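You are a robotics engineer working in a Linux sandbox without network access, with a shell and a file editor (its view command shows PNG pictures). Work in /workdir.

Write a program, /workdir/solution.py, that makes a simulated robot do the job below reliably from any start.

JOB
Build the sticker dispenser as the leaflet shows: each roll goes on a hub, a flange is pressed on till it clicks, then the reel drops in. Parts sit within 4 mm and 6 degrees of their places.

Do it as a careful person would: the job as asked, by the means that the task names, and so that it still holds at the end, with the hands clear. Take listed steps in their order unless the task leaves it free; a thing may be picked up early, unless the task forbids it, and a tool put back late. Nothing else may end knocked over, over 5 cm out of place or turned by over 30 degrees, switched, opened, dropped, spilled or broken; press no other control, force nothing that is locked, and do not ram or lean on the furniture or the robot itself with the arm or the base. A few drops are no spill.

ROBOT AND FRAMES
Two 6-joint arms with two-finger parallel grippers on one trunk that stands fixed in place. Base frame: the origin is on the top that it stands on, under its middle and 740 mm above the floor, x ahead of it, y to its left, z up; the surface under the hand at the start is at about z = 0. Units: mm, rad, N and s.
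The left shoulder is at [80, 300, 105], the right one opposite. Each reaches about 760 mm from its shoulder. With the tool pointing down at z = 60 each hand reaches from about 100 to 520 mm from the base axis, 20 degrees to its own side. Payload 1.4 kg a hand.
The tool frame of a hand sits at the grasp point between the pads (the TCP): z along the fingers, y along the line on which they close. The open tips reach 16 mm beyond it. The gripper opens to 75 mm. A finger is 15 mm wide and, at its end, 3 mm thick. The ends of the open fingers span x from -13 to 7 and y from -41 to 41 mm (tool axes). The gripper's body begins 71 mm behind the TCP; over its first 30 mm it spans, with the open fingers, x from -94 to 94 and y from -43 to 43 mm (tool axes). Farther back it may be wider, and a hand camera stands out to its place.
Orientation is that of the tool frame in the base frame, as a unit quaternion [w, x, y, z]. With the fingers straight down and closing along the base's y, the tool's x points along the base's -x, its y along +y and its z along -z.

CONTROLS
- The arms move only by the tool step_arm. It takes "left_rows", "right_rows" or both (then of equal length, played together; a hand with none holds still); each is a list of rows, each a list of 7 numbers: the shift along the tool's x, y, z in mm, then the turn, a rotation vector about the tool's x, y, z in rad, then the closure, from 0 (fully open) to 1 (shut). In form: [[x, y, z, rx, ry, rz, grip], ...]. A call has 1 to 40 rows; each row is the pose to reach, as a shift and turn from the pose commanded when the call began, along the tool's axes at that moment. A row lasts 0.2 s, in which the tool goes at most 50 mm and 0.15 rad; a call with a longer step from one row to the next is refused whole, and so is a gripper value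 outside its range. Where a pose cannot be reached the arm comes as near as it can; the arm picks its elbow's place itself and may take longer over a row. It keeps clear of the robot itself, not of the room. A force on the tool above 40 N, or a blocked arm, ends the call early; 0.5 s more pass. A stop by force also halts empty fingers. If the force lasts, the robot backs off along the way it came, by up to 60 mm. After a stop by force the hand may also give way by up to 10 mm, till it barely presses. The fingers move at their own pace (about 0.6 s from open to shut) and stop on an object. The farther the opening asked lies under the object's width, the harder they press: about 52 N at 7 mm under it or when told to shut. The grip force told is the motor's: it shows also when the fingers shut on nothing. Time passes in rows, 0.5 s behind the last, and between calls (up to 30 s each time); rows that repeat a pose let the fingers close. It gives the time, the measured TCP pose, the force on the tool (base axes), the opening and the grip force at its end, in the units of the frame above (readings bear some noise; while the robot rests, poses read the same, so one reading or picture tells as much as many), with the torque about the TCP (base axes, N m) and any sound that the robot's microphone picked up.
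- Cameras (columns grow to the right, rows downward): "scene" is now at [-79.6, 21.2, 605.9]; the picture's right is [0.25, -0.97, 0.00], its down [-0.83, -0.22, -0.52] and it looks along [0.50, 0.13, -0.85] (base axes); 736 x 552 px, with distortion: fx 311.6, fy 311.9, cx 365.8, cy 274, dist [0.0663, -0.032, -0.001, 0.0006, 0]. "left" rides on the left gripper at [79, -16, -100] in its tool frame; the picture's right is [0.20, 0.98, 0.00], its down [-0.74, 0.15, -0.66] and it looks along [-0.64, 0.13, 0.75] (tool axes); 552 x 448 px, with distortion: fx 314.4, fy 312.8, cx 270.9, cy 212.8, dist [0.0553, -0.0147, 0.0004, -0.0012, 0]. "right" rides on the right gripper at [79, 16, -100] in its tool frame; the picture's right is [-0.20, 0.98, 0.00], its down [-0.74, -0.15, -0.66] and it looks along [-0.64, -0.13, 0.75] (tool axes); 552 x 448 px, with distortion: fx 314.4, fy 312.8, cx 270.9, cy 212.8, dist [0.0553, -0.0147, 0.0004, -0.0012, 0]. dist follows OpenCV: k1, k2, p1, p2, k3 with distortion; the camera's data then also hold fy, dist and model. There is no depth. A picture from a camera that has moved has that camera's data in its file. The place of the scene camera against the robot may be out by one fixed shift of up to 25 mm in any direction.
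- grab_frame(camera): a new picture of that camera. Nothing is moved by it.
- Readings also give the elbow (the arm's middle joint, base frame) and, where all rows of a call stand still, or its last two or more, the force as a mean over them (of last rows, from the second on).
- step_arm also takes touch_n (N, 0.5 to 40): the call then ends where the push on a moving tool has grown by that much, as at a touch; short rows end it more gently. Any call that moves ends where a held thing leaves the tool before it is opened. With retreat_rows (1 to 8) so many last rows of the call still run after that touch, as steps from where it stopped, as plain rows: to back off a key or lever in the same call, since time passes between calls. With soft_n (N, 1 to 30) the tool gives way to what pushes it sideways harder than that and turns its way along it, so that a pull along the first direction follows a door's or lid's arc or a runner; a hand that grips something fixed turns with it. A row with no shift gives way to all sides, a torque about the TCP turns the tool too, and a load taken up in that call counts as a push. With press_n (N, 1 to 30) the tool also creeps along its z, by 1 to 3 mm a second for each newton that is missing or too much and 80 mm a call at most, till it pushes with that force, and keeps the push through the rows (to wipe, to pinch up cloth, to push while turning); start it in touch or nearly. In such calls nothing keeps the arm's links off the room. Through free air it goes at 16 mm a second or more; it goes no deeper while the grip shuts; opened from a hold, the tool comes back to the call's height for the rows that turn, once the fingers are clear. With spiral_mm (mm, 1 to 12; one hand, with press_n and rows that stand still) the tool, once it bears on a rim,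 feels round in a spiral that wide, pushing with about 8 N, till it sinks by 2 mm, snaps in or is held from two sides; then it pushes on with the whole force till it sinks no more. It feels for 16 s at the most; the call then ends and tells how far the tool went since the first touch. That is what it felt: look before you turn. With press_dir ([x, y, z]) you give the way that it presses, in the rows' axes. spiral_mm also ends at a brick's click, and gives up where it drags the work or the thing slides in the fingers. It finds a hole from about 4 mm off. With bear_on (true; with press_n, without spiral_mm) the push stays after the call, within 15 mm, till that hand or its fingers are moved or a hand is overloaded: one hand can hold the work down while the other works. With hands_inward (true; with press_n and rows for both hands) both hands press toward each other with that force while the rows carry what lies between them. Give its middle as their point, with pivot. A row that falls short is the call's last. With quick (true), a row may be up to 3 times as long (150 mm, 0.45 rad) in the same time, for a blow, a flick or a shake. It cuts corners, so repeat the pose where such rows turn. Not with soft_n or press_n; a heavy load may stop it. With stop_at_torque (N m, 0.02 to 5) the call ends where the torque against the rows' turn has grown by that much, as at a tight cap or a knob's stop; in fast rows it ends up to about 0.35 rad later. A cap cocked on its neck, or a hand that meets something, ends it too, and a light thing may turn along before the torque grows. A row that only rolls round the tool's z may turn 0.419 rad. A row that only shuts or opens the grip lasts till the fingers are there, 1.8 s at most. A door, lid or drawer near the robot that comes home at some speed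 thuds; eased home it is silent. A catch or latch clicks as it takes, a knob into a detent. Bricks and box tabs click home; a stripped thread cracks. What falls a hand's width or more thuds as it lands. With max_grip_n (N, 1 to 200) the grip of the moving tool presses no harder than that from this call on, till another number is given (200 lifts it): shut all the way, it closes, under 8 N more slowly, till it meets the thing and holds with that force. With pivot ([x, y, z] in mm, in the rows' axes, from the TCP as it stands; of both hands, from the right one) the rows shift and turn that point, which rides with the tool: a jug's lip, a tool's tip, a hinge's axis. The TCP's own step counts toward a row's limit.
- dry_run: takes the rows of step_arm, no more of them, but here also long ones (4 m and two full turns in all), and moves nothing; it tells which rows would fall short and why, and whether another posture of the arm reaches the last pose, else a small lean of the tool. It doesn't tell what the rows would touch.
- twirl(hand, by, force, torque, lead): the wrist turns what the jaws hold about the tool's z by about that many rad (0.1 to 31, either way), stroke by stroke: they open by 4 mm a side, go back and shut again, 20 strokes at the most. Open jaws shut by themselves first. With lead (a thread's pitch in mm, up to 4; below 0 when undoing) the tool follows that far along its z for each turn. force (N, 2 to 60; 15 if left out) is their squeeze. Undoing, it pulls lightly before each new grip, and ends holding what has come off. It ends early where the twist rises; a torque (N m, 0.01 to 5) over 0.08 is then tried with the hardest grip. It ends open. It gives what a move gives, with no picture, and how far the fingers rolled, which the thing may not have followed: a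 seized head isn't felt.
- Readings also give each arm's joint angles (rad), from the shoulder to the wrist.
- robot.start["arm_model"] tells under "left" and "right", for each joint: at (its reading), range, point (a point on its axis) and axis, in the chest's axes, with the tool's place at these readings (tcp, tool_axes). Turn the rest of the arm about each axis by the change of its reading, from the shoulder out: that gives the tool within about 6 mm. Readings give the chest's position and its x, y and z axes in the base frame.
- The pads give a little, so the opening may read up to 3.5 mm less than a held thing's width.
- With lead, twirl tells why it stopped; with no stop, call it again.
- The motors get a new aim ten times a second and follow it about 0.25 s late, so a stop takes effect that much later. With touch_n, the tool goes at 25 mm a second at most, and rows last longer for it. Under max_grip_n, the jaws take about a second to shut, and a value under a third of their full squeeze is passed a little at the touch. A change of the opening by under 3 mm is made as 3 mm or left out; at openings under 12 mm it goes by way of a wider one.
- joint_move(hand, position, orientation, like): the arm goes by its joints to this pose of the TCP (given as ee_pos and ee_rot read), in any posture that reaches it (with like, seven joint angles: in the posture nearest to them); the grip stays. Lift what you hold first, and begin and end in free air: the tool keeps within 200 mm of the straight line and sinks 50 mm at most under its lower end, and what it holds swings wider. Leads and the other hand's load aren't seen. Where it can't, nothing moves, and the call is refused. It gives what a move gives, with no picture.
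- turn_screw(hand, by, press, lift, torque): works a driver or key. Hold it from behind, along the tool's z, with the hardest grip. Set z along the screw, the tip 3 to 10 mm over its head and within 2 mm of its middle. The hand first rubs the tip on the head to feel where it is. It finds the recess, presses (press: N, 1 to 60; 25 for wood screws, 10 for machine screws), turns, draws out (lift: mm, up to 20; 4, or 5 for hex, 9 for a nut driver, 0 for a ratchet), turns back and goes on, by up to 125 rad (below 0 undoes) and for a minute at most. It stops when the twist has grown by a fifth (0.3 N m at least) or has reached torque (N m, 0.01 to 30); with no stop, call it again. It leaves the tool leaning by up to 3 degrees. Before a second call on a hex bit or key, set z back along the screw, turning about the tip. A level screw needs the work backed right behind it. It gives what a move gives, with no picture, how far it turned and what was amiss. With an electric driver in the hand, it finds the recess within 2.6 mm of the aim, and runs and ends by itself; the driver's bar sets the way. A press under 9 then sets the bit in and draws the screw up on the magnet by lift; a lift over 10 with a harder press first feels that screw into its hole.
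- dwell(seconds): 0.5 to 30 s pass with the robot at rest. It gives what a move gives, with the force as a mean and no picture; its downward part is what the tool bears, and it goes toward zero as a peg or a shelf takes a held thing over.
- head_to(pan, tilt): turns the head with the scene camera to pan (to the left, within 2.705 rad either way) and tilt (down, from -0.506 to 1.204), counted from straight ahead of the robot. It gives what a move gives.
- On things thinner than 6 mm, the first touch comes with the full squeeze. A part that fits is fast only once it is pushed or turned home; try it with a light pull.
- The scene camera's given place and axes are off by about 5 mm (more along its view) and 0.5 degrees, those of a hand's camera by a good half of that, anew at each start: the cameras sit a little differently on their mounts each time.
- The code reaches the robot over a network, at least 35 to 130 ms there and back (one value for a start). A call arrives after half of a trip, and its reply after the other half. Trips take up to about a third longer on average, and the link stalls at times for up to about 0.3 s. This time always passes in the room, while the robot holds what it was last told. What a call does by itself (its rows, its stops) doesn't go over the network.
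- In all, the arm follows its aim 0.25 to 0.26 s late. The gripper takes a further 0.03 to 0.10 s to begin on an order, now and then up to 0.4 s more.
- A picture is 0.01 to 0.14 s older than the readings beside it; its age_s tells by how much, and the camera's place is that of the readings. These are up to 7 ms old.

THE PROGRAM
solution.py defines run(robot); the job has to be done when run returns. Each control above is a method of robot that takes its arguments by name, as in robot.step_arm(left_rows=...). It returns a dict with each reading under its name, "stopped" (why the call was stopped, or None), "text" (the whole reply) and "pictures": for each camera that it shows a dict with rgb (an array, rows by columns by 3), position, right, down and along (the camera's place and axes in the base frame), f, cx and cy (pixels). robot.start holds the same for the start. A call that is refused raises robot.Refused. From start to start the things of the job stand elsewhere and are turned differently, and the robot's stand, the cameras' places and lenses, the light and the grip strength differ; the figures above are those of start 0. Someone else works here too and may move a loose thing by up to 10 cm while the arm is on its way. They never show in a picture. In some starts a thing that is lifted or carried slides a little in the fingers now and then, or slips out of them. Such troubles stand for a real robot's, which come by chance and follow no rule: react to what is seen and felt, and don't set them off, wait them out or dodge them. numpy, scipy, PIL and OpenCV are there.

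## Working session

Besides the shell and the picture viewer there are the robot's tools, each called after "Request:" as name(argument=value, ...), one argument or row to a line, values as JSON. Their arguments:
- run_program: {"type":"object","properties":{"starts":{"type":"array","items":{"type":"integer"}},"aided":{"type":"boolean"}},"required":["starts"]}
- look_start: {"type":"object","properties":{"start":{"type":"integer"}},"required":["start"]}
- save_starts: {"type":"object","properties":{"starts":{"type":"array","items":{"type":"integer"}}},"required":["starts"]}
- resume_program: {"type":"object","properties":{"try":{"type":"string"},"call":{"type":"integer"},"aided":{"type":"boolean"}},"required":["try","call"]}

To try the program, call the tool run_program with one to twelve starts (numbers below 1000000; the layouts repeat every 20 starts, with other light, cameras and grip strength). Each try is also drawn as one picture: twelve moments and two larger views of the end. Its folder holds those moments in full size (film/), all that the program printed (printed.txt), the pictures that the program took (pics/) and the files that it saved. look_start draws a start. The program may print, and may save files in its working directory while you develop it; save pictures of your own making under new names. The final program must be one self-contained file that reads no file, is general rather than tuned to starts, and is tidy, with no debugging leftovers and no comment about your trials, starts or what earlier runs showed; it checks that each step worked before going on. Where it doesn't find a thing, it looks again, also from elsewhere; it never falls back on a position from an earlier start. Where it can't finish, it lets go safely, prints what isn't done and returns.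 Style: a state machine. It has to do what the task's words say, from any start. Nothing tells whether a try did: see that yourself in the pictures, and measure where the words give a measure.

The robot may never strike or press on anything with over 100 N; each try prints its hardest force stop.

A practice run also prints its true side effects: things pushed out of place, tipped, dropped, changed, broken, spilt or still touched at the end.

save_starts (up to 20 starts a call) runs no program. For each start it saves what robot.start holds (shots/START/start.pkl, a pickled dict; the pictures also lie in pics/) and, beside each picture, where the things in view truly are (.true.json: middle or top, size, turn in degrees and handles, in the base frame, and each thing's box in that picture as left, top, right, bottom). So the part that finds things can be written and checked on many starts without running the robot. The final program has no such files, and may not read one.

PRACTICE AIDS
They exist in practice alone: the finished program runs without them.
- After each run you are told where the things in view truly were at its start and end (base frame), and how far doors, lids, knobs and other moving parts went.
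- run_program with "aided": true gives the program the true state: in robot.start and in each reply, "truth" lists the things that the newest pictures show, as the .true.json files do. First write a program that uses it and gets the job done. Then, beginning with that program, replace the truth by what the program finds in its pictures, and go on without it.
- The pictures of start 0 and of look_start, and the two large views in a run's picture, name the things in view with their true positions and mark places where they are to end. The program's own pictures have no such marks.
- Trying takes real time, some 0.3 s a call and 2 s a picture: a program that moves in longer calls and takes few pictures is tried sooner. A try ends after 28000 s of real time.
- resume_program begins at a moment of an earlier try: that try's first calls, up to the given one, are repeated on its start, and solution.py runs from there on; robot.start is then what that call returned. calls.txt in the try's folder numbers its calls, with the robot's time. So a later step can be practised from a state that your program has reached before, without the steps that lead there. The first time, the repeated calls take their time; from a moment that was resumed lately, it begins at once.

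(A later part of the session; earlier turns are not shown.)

```bash
cd /workdir; ls -la . src dev runs; cat truth.txt | head -60
```

```text
.:
total 68
drwxr-xr-x  8 agent agent  4096 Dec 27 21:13 .
drwxr-xr-x 22 root  root   4096 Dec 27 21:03 ..
drwxr-xr-x  2 agent agent  4096 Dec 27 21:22 dev
drwxr-xr-x  2 agent agent  4096 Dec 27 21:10 pics
drwxr-xr-x  9 agent agent  4096 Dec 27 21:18 runs
drwxr-xr-x 22 agent agent  4096 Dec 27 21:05 shots
-rw-r--r--  1 agent agent  4182 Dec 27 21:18 solution.py
drwxr-xr-x  2 agent agent  4096 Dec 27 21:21 src
drwxr-xr-x  3 agent agent  4096 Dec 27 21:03 start0
-rw-r--r--  1 agent agent 21094 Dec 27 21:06 truth.txt

dev:
total 100208
drwxr-xr-x 2 agent agent      4096 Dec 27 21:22 .
drwxr-xr-x 8 agent agent      4096 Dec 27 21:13 ..
-rw-r--r-- 1 agent agent       934 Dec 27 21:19 ba.py
-rw-r--r-- 1 agent agent      2370 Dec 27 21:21 boot.py
-rw-r--r-- 1 agent agent      1184 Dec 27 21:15 dl.py
-rw-r--r-- 1 agent agent       753 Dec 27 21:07 e1.py
-rw-r--r-- 1 agent agent      1426 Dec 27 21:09 e2.py
-rw-r--r-- 1 agent agent      1392 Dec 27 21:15 e3.py
-rw-r--r-- 1 agent agent       493 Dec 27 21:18 e4.py
-rw-r--r-- 1 agent agent      3648 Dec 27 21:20 fing.py
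-rw-r--r-- 1 agent agent      1474 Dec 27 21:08 kin.py
-rw-r--r-- 1 agent agent       713 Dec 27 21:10 mont.py
-rw-r--r-- 1 agent agent     13366 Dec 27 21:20 mounts.pkl
-rw-r--r-- 1 agent agent      2379 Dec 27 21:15 shapes_param.py
-rw-r--r-- 1 agent agent      1063 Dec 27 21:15 t1.py
-rw-r--r-- 1 agent agent       810 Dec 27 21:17 t2.py
-rw-r--r-- 1 agent agent      1344 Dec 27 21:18 t3.py
-rw-r--r-- 1 agent agent       790 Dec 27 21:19 t4.py
-rw-r--r-- 1 agent agent 102519439 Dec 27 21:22 views.pkl
-rw-r--r-- 1 agent agent      2215 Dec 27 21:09 xlib.py

runs:
total 36
drwxr-xr-x 9 agent agent 4096 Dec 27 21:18 .
drwxr-xr-x 8 agent agent 4096 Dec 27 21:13 ..
drwxr-xr-x 3 agent agent 4096 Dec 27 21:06 002_start1
drwxr-xr-x 4 agent agent 4096 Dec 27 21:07 003_start0
drwxr-xr-x 4 agent agent 4096 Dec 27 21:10 004_start6
drwxr-xr-x 4 agent agent 4096 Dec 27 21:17 005_start11
drwxr-xr-x 4 agent agent 4096 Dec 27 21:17 005_start17
drwxr-xr-x 4 agent agent 4096 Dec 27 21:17 005_start19
drwxr-xr-x 4 agent agent 4096 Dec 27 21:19 006_start19

src:
total 44
drwxr-xr-x 2 agent agent  4096 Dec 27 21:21 .
drwxr-xr-x 8 agent agent  4096 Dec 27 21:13 ..
-rw-r--r-- 1 agent agent   243 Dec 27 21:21 00_head.py
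-rw-r--r-- 1 agent agent  8387 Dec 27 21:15 10_geometry.py
-rw-r--r-- 1 agent agent     0 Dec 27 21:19 20_parts.py
-rw-r--r-- 1 agent agent  1838 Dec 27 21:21 25_gripper.py
-rw-r--r-- 1 agent agent 12833 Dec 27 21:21 30_vision.py
--- start 0
   s dispenser base [375.0, 130.0, 52.0] [220.0, 120.0, 85.0] -90.0 0 [9.0, 94.0]
   s side cheek [440.0, 330.0, 49.0] [10.0, 90.0, 79.0] 180.0 0 [9.0, 88.0]
   s reel hub [335.0, 315.0, 55.0] [58.0, 58.0, 88.0] 90.0 0 [11.0, 99.0]
   s yellow sticker roll [372.0, -219.0, 28.0] [54.0, 54.0, 42.0] 35.0 18 [-3.0, 60.0]
   s side cheek [440.0, -70.0, 49.0] [10.0, 90.0, 79.0] 180.0 0 [9.0, 88.0]
   s reel hub [384.0, -82.0, 53.0] [58.0, 58.0, 88.0] -92.0 0 [9.0, 97.0]
   s red sticker roll [393.0, 481.0, 28.0] [54.0, 54.0, 42.0] -145.0 16 [-3.0, 58.0]
   s peel bar [254.0, 130.0, 23.0] [200.0, 16.0, 16.0] -90.0 11 [13.0, 32.0]
   s reel flange [168.0, -232.0, 6.0] [58.0, 58.0, 12.0] -104.0 0 [0.0, 12.0]
   s yellow t-shirt [329.0, -428.0, 32.0] None None None None
   s green work board [355.0, 130.0, 12.0] [680.0, 280.0, 23.0] -90.0 0 [0.0, 23.0]
   s sticker dispenser leaflet [615.0, 27.0, 133.0] [420.0, 193.0, 265.0] -88.0 0 [0.0, 265.0]
   s duster [282.0, 695.0, 20.0] None None None None
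--- start 1
   s dispenser base [374.0, 102.0, 52.0] [220.0, 120.0, 85.0] 91.0 0 [9.0, 94.0]
   s side cheek [440.0, 330.0, 49.0] [10.0, 90.0, 79.0] -180.0 0 [9.0, 88.0]
   s reel hub [389.0, 289.0, 46.0] [58.0, 58.0, 88.0] 174.0 39 [-9.0, 102.0]
   s yellow sticker roll [406.0, -226.0, 27.0] [54.0, 54.0, 42.0] 24.0 14 [-2.0, 56.0]
   s side cheek [440.0, -70.0, 49.0] [10.0, 90.0, 79.0] 180.0 0 [9.0, 88.0]
   s reel hub [377.0, -88.0, 53.0] [58.0, 58.0, 88.0] -8.0 0 [9.0, 97.0]
   s red sticker roll [414.0, 424.0, 30.0] [54.0, 54.0, 42.0] -99.0 0 [9.0, 51.0]
   s peel bar [254.0, 130.0, 23.0] [200.0, 16.0, 16.0] -90.0 11 [13.0, 32.0]
   s reel flange [269.0, 525.0, 6.0] [58.0, 58.0, 12.0] 16.0 0 [0.0, 12.0]
   s reel flange [88.0, -125.0, 6.0] [58.0, 58.0, 12.0] 152.0 0 [0.0, 12.0]
   s yellow t-shirt [329.0, -428.0, 32.0] None None None None
   s green work board [355.0, 130.0, 12.0] [680.0, 280.0, 23.0] -90.0 0 [0.0, 23.0]
   s sticker dispenser leaflet [613.0, 163.0, 133.0] [420.0, 193.0, 265.0] -89.0 0 [0.0, 265.0]
   s duster [282.0, 695.0, 20.0] None None None None
--- start 2
   s dispenser base [325.0, -220.0, 52.0] [220.0, 120.0, 85.0] -90.0 0 [9.0, 94.0]
   s side cheek [390.0, -20.0, 49.0] [10.0, 90.0, 79.0] -180.0 0 [9.0, 88.0]
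   s reel hub [334.0, -16.0, 53.0] [58.0, 58.0, 88.0] -162.0 0 [9.0, 97.0]
   s yellow sticker roll [360.0, -569.0, 28.0] [54.0, 54.0, 42.0] -179.0 17 [0.0, 56.0]
   s side cheek [390.0, -420.0, 49.0] [10.0, 90.0, 79.0] -180.0 0 [9.0, 88.0]
   s reel hub [299.0, -324.0, 42.0] [58.0, 58.0, 88.0] 1.0 79 [0.0, 84.0]
   s red sticker roll [200.0, -65.0, 30.0] [54.0, 54.0, 42.0] -117.0 0 [9.0, 51.0]
   s peel bar [204.0, -220.0, 23.0] [200.0, 16.0, 16.0] -90.0 11 [13.0, 32.0]
   s reel flange [244.0, 190.0, 6.0] [58.0, 58.0, 12.0] -90.0 0 [0.0, 12.0]
   s reel flange [203.0, -590.0, 6.0] [58.0, 58.0, 12.0] -65.0 0 [0.0, 12.0]
   s green work board [305.0, -220.0, 12.0] [680.0, 280.0, 23.0] -90.0 0 [0.0, 23.0]
   s sticker dispenser leaflet [558.0, -195.0, 133.0] [420.0, 193.0, 265.0] -90.0 0 [0.0, 265.0]
   s duster [232.0, 345.0, 20.0] None None None None
--- start 3
   s dispenser base [390.0, 221.0, 52.0] [220.0, 120.0, 85.0] -70.0 0 [9.0, 94.0]
   s side cheek [440.0, 430.0, 49.0] [10.0, 90.0, 79.0] 180.0 0 [9.0, 88.0]
   s reel hub [335.0, 415.0, 55.0] [58.0, 58.0, 88.0] 90.0 0 [11.0, 99.0]
   s yellow sticker roll [396.0, -105.0, 30.0] [54.0, 54.0, 42.0] 165.0 0 [9.0, 51.0]
   s side cheek [440.0, 30.0, 49.0] [10.0, 90.0, 79.0] 180.0 0 [9.0, 88.0]
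   s reel hub [335.0, 45.0, 55.0] [58.0, 58.0, 88.0] 90.0 0 [11.0, 99.0]
   s red sticker roll [453.0, 557.0, 30.0] [54.0, 54.0, 42.0] -63.0 0 [9.0, 51.0]
   s peel bar [254.0, 230.0, 23.0] [200.0, 16.0, 16.0] -90.0 11 [13.0, 32.0]
   s reel flange [57.0, 481.0, 6.0] [58.0, 58.0, 12.0] -171.0 0 [0.0, 12.0]
   s reel flange [133.0, 16.0, 6.0] [58.0, 58.0, 12.0] -41.0 0 [0.0, 12.0]
   s yellow t-shirt [329.0, -328.0, 32.0] None None None None
   s duster [282.0, 795.0, 20.0] None None None None
   s green work board [355.0, 230.0, 12.0] [680.0, 280.0, 23.0] -90.0 0 [0.0, 23.0]
--- start 4
   s dispenser base [375.0, 230.0, 52.0] [220.0, 120.0, 85.0] -90.0 0 [9.0, 94.0]
   s side cheek [440.0, 430.0, 49.0] [10.0, 90.0, 79.0] 180.0 0 [9.0, 88.0]
```

```bash
cd /workdir; cat src/00_head.py src/10_geometry.py src/25_gripper.py
```

```text
"""Builds the sticker dispenser."""
from functools import cached_property, lru_cache
from itertools import combinations, product

import cv2
import numpy as np
from scipy.spatial import ConvexHull
from scipy.spatial.transform import Rotation

# ---------------------------------------------------------------- poses

EX, EY, EZ = np.eye(3)
DEG = np.pi / 180


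def turn(vector):
    return cv2.Rodrigues(np.asarray(vector, float))[0]


def turn_vector(R):
    return Rotation.from_matrix(R).as_rotvec()


def unit(v):
    v = np.asarray(v, float)
    return v / np.maximum(np.linalg.norm(v, axis=-1, keepdims=True), 1e-12)


def pose(p=(0, 0, 0), R=np.eye(3)):
    T = np.eye(4)
    T[:3, :3], T[:3, 3] = R, p
    return T


def yawed(p, yaw):
    return pose(p, turn(EZ * yaw))


def yaw_of(T):
    return np.arctan2(T[1, 0], T[0, 0])


def inverse(T):
    return pose(-T[:3, :3].T @ T[:3, 3], T[:3, :3].T)


def carry(T, points):
    return np.asarray(points, float) @ T[:3, :3].T + T[:3, 3]


def shifted(T, shift):
    return pose(T[:3, 3] + shift, T[:3, :3])


def nudged(T, twist, pivot):
    """T after a shift and a turn (six numbers, outer axes) about a pivot."""
    R = turn(twist[3:])
    return pose(R @ (T[:3, 3] - pivot) + pivot + twist[:3], R @ T[:3, :3])


def twist_to(A, B, pivot):
    """The twist for which nudged(A, twist, pivot) is B."""
    D = B @ inverse(A)
    return np.r_[carry(D, pivot) - pivot, turn_vector(D[:3, :3])]


def swing(a, b):
    """The shortest rotation from direction a to direction b."""
    axis = np.cross(a, b)
    if np.linalg.norm(axis) < 1e-9:
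        axis = np.cross(a, EX if abs(a[0]) < 0.9 else EY)
    return turn(unit(axis) * angle(a, b))


def angle(a, b):
    return np.arccos(np.clip(unit(a) @ unit(b), -1, 1))


def spread(mm, degrees, axes=np.eye(3)):
    """Covariance of a twist from its standard deviations along and about the given axes."""
    sd = np.r_[np.broadcast_to(mm, 3), np.broadcast_to(degrees, 3) * DEG]
    A = np.kron(np.eye(2), axes)
    return A @ np.diag(sd ** 2) @ A.T


# ---------------------------------------------------------------- solids

GREEN, WOOD, BLUE, BLACK, WHITE, YELLOW, RED, ANY = range(8)


class Shape:
    """A union of convex hulls and of drums about z, with the sharp edges that a camera sees."""

    def __init__(self):
        self.hulls, self.drums, self.lines, self.rings = [], [], [], []

    def hull(self, corners, colour, outline=False):
        corners = np.asarray(corners, float)
        hull = ConvexHull(corners)
        planes = np.unique(hull.equations.round(5), axis=0)
        self.hulls.append((planes, colour, corners))
        if outline:
            on = np.abs(corners @ planes[:, :3].T + planes[:, 3]) < 0.01
            for i, j in combinations(range(len(corners)), 2):
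                normals = planes[on[i] & on[j], :3]
                if len(normals) > 1 and (normals @ normals.T).min() < 0.95:
                    self.lines.append((corners[i], corners[j]))
        return self

    def box(self, xs, ys, zs, colour, outline=True):
        return self.hull(list(product(xs, ys, zs)), colour, outline)

    def plate(self, profile, half, colour):
        """A wall across x whose top follows a profile of (y, z); it stands on the profile's ends."""
        floor = profile[0][1]
        for (y0, z0), (y1, z1) in zip(profile, profile[1:]):
            if y1 - y0 > 0.01:
                side = [(y0, floor), (y0, z0), (y1, z1), (y1, floor)]
                self.hull([(x, y, z) for x in (-half, half) for y, z in side], colour)
        for a, b in zip(profile, profile[1:] + profile[:1]):
            self.lines += [((x, *a), (x, *b)) for x in (-half, half)] + [((-half, *a), (half, *a))]
        return self

    def drum(self, radius, z0, z1, colour, ends=None, rims=True):
        self.drums.append((radius, z0, z1, colour, colour if ends is None else ends))
        if rims:
            self.ring(radius, z0).ring(radius, z1)
        return self

    def ring(self, radius, z, x=0.0, y=0.0):
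        self.rings.append((x, y, z, radius))
        return self

    def done(self, step=2.0):
        points, tangents = [], []
        for a, b in np.array(self.lines, float):
            length = np.linalg.norm(b - a)
            count = max(1, int((length - 1.5) / step))
            points.append(a + np.outer((np.arange(count) + 1) / (count + 1), b - a))
            tangents.append(np.tile((b - a) / length, (count, 1)))
        for x, y, z, r in self.rings:
            a = np.linspace(0, 2 * np.pi, max(16, int(2 * np.pi * r / step)), endpoint=False)
            points.append(np.c_[x + r * np.cos(a), y + r * np.sin(a), z + 0 * a])
            tangents.append(np.c_[-np.sin(a), np.cos(a), 0 * a])
        self.points, self.tangents = np.vstack(points or [[EX]]), np.vstack(tangents or [[EY]])
        self.step = step
        faces = max([len(h[0]) for h in self.hulls], default=0)
        self.planes = np.array([np.pad(h[0], ((0, faces - len(h[0])), (0, 0)), 'edge') for h in self.hulls])
        self.colours = np.array([h[1] for h in self.hulls], int)
        corners = [h[2] for h in self.hulls] + [[(-d[0], -d[0], d[1]), (d[0], d[0], d[2])] for d in self.drums]
        self.lo, self.hi = np.vstack(corners).min(0), np.vstack(corners).max(0)
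        self.middle, self.radius = (self.lo + self.hi) / 2, np.linalg.norm(self.hi - self.lo) / 2
        return self

    def edges(self, eye):
        """Points and tangents on the sharp edges and on the drums' outlines as seen from eye."""
        points, tangents = [self.points], [self.tangents]
        away, bearing = np.hypot(*eye[:2]), np.arctan2(eye[1], eye[0])
        for r, z0, z1, *_ in self.drums:
            if away > r + 1 and z1 - z0 > 4:
                z = np.arange(z0 + 1.5, z1 - 1.4, self.step * 0.75)
                for a in bearing + np.array([-1, 1]) * np.arccos(r / away):
                    points.append(np.c_[r * np.cos(a) + 0 * z, r * np.sin(a) + 0 * z, z])
                    tangents.append(np.tile(EZ, (len(z), 1)))
        return np.vstack(points), np.vstack(tangents)

    def cast(self, eye, rays, shrink=0.0):
        """How far each unit ray from eye goes till it meets the shape, and the colour met."""
        far, colour = np.full(len(rays), np.inf), np.full(len(rays), ANY)
        to = self.middle - eye
        near = np.flatnonzero(to @ to - (rays @ to) ** 2 < self.radius ** 2)
        rays = rays[near]

        def take(t, shade):
            better = t < far[near]
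            far[near[better]], colour[near[better]] = t[better], shade[better]

        if len(near) and self.hulls:
            slope = np.tensordot(rays, self.planes[..., :3], (1, 2)) + 1e-12
            t = -(self.planes[..., :3] @ eye + self.planes[..., 3] + shrink) / slope
            enter, leave = np.where(slope < 0, t, -np.inf).max(2), np.where(slope > 0, t, np.inf).min(2)
            enter[(enter > leave) | (enter < 0)] = np.inf
            take(enter.min(1), self.colours[enter.argmin(1)])
        a, b = (rays[:, :2] ** 2).sum(1) + 1e-12, rays[:, :2] @ eye[:2]
        for r, z0, z1, side, ends in self.drums if len(near) else ():
            square = b * b - a * (eye[:2] @ eye[:2] - (r - shrink) ** 2)
            root = np.sqrt(np.maximum(square, 0))
            caps = np.sort((np.array([[z0 + shrink], [z1 - shrink]]) - eye[2]) / (rays[:, 2] + 1e-12), axis=0)
            enter, leave = np.maximum((-b - root) / a, caps[0]), np.minimum((-b + root) / a, caps[1])
            hit = (square > 0) & (enter < leave) & (enter > 0)
            take(np.where(hit, enter, np.inf), np.where(enter == caps[0], ends, side))
        return far, colour

    def distance(self, points):
        """A lower bound of each point's distance from the shape, negative inside."""
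        d = np.full(len(points), np.inf)
        if self.hulls:
            d = (np.tensordot(points, self.planes[..., :3], (1, 2)) + self.planes[..., 3]).max(2).min(1)
        out = np.hypot(points[:, 0], points[:, 1])
        for r, z0, z1, *_ in self.drums:
            a, b = out - r, np.maximum(z0 - points[:, 2], points[:, 2] - z1)
            d = np.minimum(d, np.where((a > 0) & (b > 0), np.hypot(a, b), np.maximum(a, b)))
        return d


class Body:
    """A shape at a pose in the room, or in the tool frame of the hand that holds it."""

    def __init__(self, name, shape, T, cov=None):
        self.name, self.shape, self.T, self.cov = name, shape, T, cov
        self.hand = None

    @property
    def centre(self):
        return carry(self.T, self.shape.middle)

    @property
    def axis(self):
        return self.T[:3, 2]
# ---------------------------------------------------------------- the gripper

SIDE = {'left': 1.0, 'right': -1.0}
OPEN = 75.0
TIP = 15.5


@lru_cache(maxsize=64)
def gripper_shape(hand, gap):
    """Fingers and rail in the tool frame. The finger on the camera's side has a long bracket."""
    shape, near = Shape(), -SIDE[hand]
    for s in (1, -1):
        def at(*points):
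            return [(x, s * (y + gap / 2), z) for x, y, z in points]
        tip, nail, knuckle, root = at((5.3, 0, TIP), (5.3, 2.75, TIP), (5.5, 7.55, -11.8), (5.7, 20.7, -43.5))
        pad, heel, corner, back = at((5.4, 0, 1.7), (5.7, 2.8, -45), (-5.7, 0, TIP), (-18.15, 0, 1.7))
        rear = at((-46.5, 1.95, -29.6))[0]
        shape.lines += [(tip, nail), (nail, knuckle), (knuckle, root), (tip, pad), (pad, heel),
                        (tip, corner), (corner, back), (back, rear)]
        shape.hull([tip, nail, knuckle, pad, corner, back] + at((-5.7, 2.75, TIP), (-30, 7.5, -11.8)), BLACK)
        shape.hull([knuckle, root, pad, heel, back] + at((-30, 7.5, -11.8), (-56, 2.6, -40), (-56, 20, -43.5)), BLACK)
        shape.hull(at(*product((5.7, -56), (3, 21), (-43.5, -61.9))), BLACK)
        if s == near:
            shape.lines.append(at((5.7, 4, -61.9), (5.7, 19, -61.9)))
            shape.hull(at(*product((-40, -88), (-36, 22), (-63.5, -71))), BLACK)
        else:
            shape.lines.append(at((5.7, -28, -63.5), (5.7, -3, -63.5)))
            shape.hull(at(*product((5.7, -40), (-36, 22), (-63.5, -71))), BLACK)
    if gap > 60:
        shape.lines.append(((-1.9, near * 4, -70), (-1.9, near * 34, -70)))
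    return shape.box((-88, -1.9), (-45, 45), (-92, -70.1), BLACK, False).done(1.0)


def gripper_body(hand, gap):
    body = Body('gripper', gripper_shape(hand, round(gap * 2) / 2), np.eye(4))
    body.hand = hand
    return body
```

```bash
cd /workdir; cat src/30_vision.py
```

```text
# ---------------------------------------------------------------- pictures

class View:
    """One picture with its camera. T is the camera's pose in the room, as far as it is known."""

    def __init__(self, picture, hand=None):
        self.rgb = np.asarray(picture['rgb'])
        self.image = cv2.GaussianBlur(self.rgb.astype(np.float32), (0, 0), 0.7)
        self.size = np.array(self.rgb.shape[1::-1])
        self.focal = np.array([picture['f'], picture.get('fy', picture['f'])], float)
        self.centre = np.array([picture['cx'], picture['cy']], float)
        self.lens = np.array(picture.get('dist', np.zeros(5)), float)
        axes = Rotation.from_matrix(np.c_[picture['right'], picture['down'], picture['along']]).as_matrix()
        self.T = pose(picture['position'], axes)
        self.cov = None
        self.hand, self.mount = hand, np.eye(4)
        self.hidden = np.zeros(self.rgb.shape[:2], np.uint8)

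    def pixels(self, points):
        """Pixels of points in the camera's frame."""
        x = points[..., :2] / np.maximum(points[..., 2:], 1.0)
        r2 = np.minimum((x * x).sum(-1, keepdims=True), 2.2)
        k1, k2, p1, p2, k3 = self.lens
        x = (x * (1 + r2 * (k1 + r2 * (k2 + r2 * k3))) + r2 * [p2, p1]
             + 2 * x * (x @ [p2, p1])[..., None])
        return x * self.focal + self.centre

    def project(self, points):
        return self.pixels(carry(inverse(self.T), points))

    def rays(self, pixels):
        """Unit rays through pixels, in the camera's frame."""
        pixels = np.asarray(pixels, float)
        d = np.ones(pixels.shape[:-1] + (3,))
        d[..., :2] = (pixels - self.centre) / self.focal
        for _ in range(5):
            d[..., :2] += (pixels - self.pixels(d)) / self.focal
        return unit(d)

    def on_level(self, pixels, z):
        """Where the rays through pixels meet the height z."""
        d = self.rays(pixels) @ self.T[:3, :3].T
        return self.T[:3, 3] + d * ((z - self.T[2, 3]) / np.minimum(d[..., 2:], -1e-3))

    def relative(self, body):
        """A body's pose in the camera's frame."""
        return inverse(self.mount if body.hand else self.T) @ body.T

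    def inside(self, pixels, border=3):
        return ((pixels > border) & (pixels < self.size - 1 - border)).all(-1)

    def sample(self, image, pixels):
        shape = pixels.shape[:-1]
        flat = pixels.reshape(shape[0], -1, 2).astype(np.float32)
        values = cv2.remap(image, flat, None, cv2.INTER_LINEAR, borderMode=cv2.BORDER_REPLICATE)
        return values.reshape(shape + image.shape[2:])

    def hide(self, corners, margin=3):
        """Takes what lies behind these points (camera frame) out of account."""
        corners = corners[corners[:, 2] > 15]
        if len(corners) > 2:
            outline = cv2.convexHull(np.clip(self.pixels(corners), -3000, 3000).round().astype(np.int32))
            cv2.fillConvexPoly(self.hidden, outline, 1)
            cv2.polylines(self.hidden, [outline], True, 1, 2 * margin + 1)

    @cached_property
    def edge_maps(self):
        """How much each pixel looks like an edge, for eight directions."""
        gx, gy = cv2.Sobel(self.image, -1, 1, 0) / 4, cv2.Sobel(self.image, -1, 0, 1) / 4
        gx, gy = gx - 0.45 * gx.mean(2, keepdims=True), gy - 0.45 * gy.mean(2, keepdims=True)
        xx, xy, yy = (cv2.GaussianBlur((a * b).sum(2), (0, 0), 0.8) for a, b in ((gx, gx), (gx, gy), (gy, gy)))
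        scale = (xx + yy) + (4 + 0.06 * cv2.blur(self.image.mean(2), (5, 5))) ** 2
        maps = []
        for a in np.arange(8) * np.pi / 4:
            m = np.maximum(((xx - yy) * np.float32(np.cos(a)) + 2 * xy * np.float32(np.sin(a))) / scale, 0) ** 2
            m = cv2.GaussianBlur(m, (0, 0), 1.0)
            maps.append(m - 0.7 * cv2.blur(m, (15, 15)))
        return np.array(maps)

    def cast(self, rays, bodies, shrink=0.0):
        """Distance, colour and number of the first body on each ray."""
        far, colour, which = np.full(len(rays), np.inf), np.full(len(rays), ANY), np.full(len(rays), -1)
        for k, body in enumerate(bodies):
            T = inverse(self.relative(body))
            t, shade = body.shape.cast(T[:3, 3], rays @ T[:3, :3].T, shrink)
            better = t < far
            far[better], colour[better], which[better] = t[better], shade[better], k
        return far, colour, which


class Outline:
    """Points on the edges of some bodies that a view should show, about a given number of pixels apart."""

    def __init__(self, view, bodies, others=(), spacing=4.0):
        self.view, self.bodies = view, list(bodies)
        parts = []
        for k, body in enumerate(self.bodies):
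            T = view.relative(body)
            points, tangents = body.shape.edges(inverse(T)[:3, 3])
            X = carry(T, points)
            at = view.pixels(X)
            pace = np.linalg.norm(view.pixels(X + tangents @ T[:3, :3].T * body.shape.step) - at, axis=1)
            keep = np.diff(np.floor(np.cumsum(np.minimum(pace / spacing, 1)) + 1e-6), prepend=0) > 0
            keep &= (X[:, 2] > 30) & view.inside(at) & (pace * X[:, 2] > 0.2 * body.shape.step * view.focal[0])
            if not body.hand:
                keep[keep] = view.hidden[tuple(at[keep, ::-1].round().astype(int).T)] == 0
            parts.append(np.c_[points, tangents, X, np.full(len(X), k)][keep])
        parts = np.vstack(parts)
        self.solids = self.bodies + list(others)
        X = parts[:, 6:9]
        parts = parts[view.cast(unit(X), self.solids, 0.25)[0] > np.linalg.norm(X, axis=1) - 1.0]
        self.points, self.tangents, self.owner = parts[:, :3], parts[:, 3:6], parts[:, 9].astype(int)
        self.place()

    def __len__(self):
        return len(self.points)

    def place(self):
        """Projects the points anew, after the bodies or the camera have been moved."""
        T = np.array([self.view.relative(body) for body in self.bodies])[self.owner]
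        self.X = np.einsum('nij,nj->ni', T[:, :3, :3], self.points) + T[:, :3, 3]
        self.at = self.view.pixels(self.X)
        self.along = unit(self.view.pixels(self.X + 0.2 * np.einsum('nij,nj->ni', T[:, :3, :3], self.tangents)) - self.at)
        self.across = self.along[:, ::-1] * [-1, 1]

    def motion(self, body=None):
        """Pixel shifts (points by 2 by 6) for a twist of a body about its centre, or of the camera about itself."""
        view, X = self.view, self.X
        slope = np.stack([view.pixels(X + 0.1 * e) - self.at for e in np.eye(3)], 2) * 10
        if body is None:
            frame, lever = view.T, X
            slope = -slope * np.array([b.hand is None for b in self.bodies])[self.owner, None, None]
        else:
            frame, lever = view.mount if body.hand else view.T, X - carry(view.relative(body), body.shape.middle)
            slope = slope * (self.owner == self.bodies.index(body))[:, None, None]
        return np.concatenate([slope @ frame[:3, :3].T, np.cross(lever[:, None], slope) @ frame[:3, :3].T], 2)

    def flanks(self, away=2.5):
        """The pixels on both sides of each point, the colours due there and the numbers of the bodies met."""
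        pixels = np.vstack([self.at + away * self.across, self.at - away * self.across])
        _, colour, which = self.view.cast(self.view.rays(pixels), self.solids)
        return pixels, colour, which

    def search(self, reach):
        """Looks across each point for edges: their offsets in pixels and strengths from 0 to 1."""
        steps = np.arange(-reach - 2, reach + 2.1)
        line = self.at[:, None] + steps[:, None] * self.across[:, None]
        rows = np.stack([self.view.sample(self.view.image, line + s * self.along[:, None]) for s in (-1.5, 0, 1.5)])
        profile = rows.mean(0)
        slope = profile[:, 2:] - profile[:, :-2]
        slope -= 0.45 * slope.mean(2, keepdims=True)
        size = np.linalg.norm(slope, axis=2)
        a, b, c = size[:, :-2], size[:, 1:-1], size[:, 2:]
        offset = steps[2:-2] + np.clip(0.5 * (c - a) / np.maximum(2 * b - a - c, 1e-6), -0.5, 0.5)
        floor = 2.5 + 0.045 * profile[:, 2:-2].mean(2) + 0.6 * np.linalg.norm(rows[2] - rows[0], axis=2)[:, 2:-2]
        strength = np.where((b >= a) & (b > c), b ** 2 / (b ** 2 + floor ** 2), 0)
        return offset, strength

    def support(self):
        """For each point how well an edge in the picture bears it out, from 0 to 1."""
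        if not len(self):
            return np.zeros(0)
        offset, strength = self.search(2)
        return (strength * np.exp(-0.5 * (offset / 0.9) ** 2)).max(1)


def refine(view, bodies, others=(), reach=(6, 3), noise=1.5):
    """Fits the camera and the bodies to the picture's edges, each as far as its covariance lets it go.

    Returns the last outline and the covariance that is left for each thing that was free.
    """
    free = [b for b in bodies if b.cov is not None] + [view] * (view.cov is not None)
    home = [getattr(thing, 'home', thing.T) for thing in free]
    prior = np.zeros((6 * len(free),) * 2)
    for k, thing in enumerate(free):
        prior[6 * k:6 * k + 6, 6 * k:6 * k + 6] = np.linalg.inv(thing.cov)
    normal = prior
    for far in reach:
        outline = Outline(view, bodies, others)
        if not len(outline):
            break
        for _ in range(2):
            pivots = [thing.T[:3, 3] if thing is view else thing.centre for thing in free]
            J = np.hstack([np.einsum('ni,nij->nj', outline.across, outline.motion(None if thing is view else thing))
                           for thing in free])
            pull = prior @ np.concatenate([twist_to(t.T, h, c) for t, h, c in zip(free, home, pivots)])
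            offset, strength = outline.search(far)
            step = np.zeros(len(prior))
            for width in np.geomspace(far * 0.6, max(0.7, far * 0.2), 5):
                miss = offset - (J @ step)[:, None]
                vote = strength ** 2 * np.exp(-0.5 * (miss / width) ** 2)
                best = np.arange(len(J)), vote.argmax(1)
                weight = vote[best] / (vote.sum(1) + 0.15) / (noise * max(1, width)) ** 2
                normal = prior + (J.T * weight) @ J
                step = np.linalg.solve(normal, pull + J.T @ (weight * offset[best]))
            for k, thing in enumerate(free):
                thing.T = nudged(thing.T, step[6 * k:6 * k + 6], pivots[k])
            outline.place()
    left = np.linalg.inv(normal)
    return outline, {thing: left[6 * k:6 * k + 6, 6 * k:6 * k + 6] for k, thing in enumerate(free)}


def candidates(view, thing, bodies, others=(), count=3, pace=3.0, sigmas=2.6):
    """The poses of thing (a body or the view) within its covariance that agree best with the picture."""
    outline = Outline(view, bodies, others, spacing=5.0)
    if len(outline) < 8:
        return [thing.T]
    root = np.linalg.cholesky(thing.cov)
    moves = outline.motion(None if thing is view else thing) @ root
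    power, ways = np.linalg.eigh(np.einsum('nij,nik->jk', moves, moves) / len(outline))
    extent = np.sqrt(np.maximum(power, 1e-9)) * sigmas
    while np.prod(2 * (extent / pace + 0.4).astype(int) + 1) > 60000:
        pace *= 1.15
    grid = np.array(np.meshgrid(*[np.arange(-int(e / pace + 0.4), int(e / pace + 0.4) + 1) * pace / e * sigmas
                                  for e in extent])).reshape(6, -1).T
    grid = grid[(grid ** 2).sum(1) < (1.25 * sigmas) ** 2].astype(np.float32)
    some = np.unique(np.linspace(0, len(outline) - 1, 260).astype(int))
    moves = (moves @ ways)[some].astype(np.float32)
    direction = np.round(np.arctan2(*outline.across.T[::-1]) / (np.pi / 8)).astype(int) % 8
    pixels, colour, _ = outline.flanks(1 + pace / 2)
    both = np.r_[some, some + len(outline)]
    layers = np.concatenate([view.edge_maps, 0.3 * view.colour_maps])
    if not bodies[0].hand:
        layers = layers * (view.hidden == 0)
    layers = np.array([cv2.GaussianBlur(np.pad(m, 1), (0, 0), pace / 4) for m in layers])
    layers[:, [0, -1]] = layers[:, :, [0, -1]] = 0
    layer = np.r_[direction[some], 8 + colour[both]] * layers[0].size
    start = (np.vstack([outline.at[some], pixels[both]]) + 1.5).astype(np.float32)
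    score = -0.002 * len(some) * (grid ** 2).sum(1)
    for k in range(0, len(grid), 2000):
        x, y = (np.clip(start[:, i] + np.tile(grid[k:k + 2000] @ moves[:, i].T, 3), 0, view.size[i] + 1).astype(np.int32)
                for i in (0, 1))
        score[k:k + 2000] += layers.ravel()[layer + y * layers.shape[2] + x].sum(1)
    found, pivot = [], thing.T[:3, 3] if thing is view else thing.centre
    while len(found) < count and np.isfinite(score.max()):
        best = grid[score.argmax()]
        found.append(nudged(thing.T, root @ ways @ best, pivot))
        score[np.linalg.norm((grid - best) * extent / sigmas, axis=1) < 1.9 * pace] = -np.inf
    return found
```

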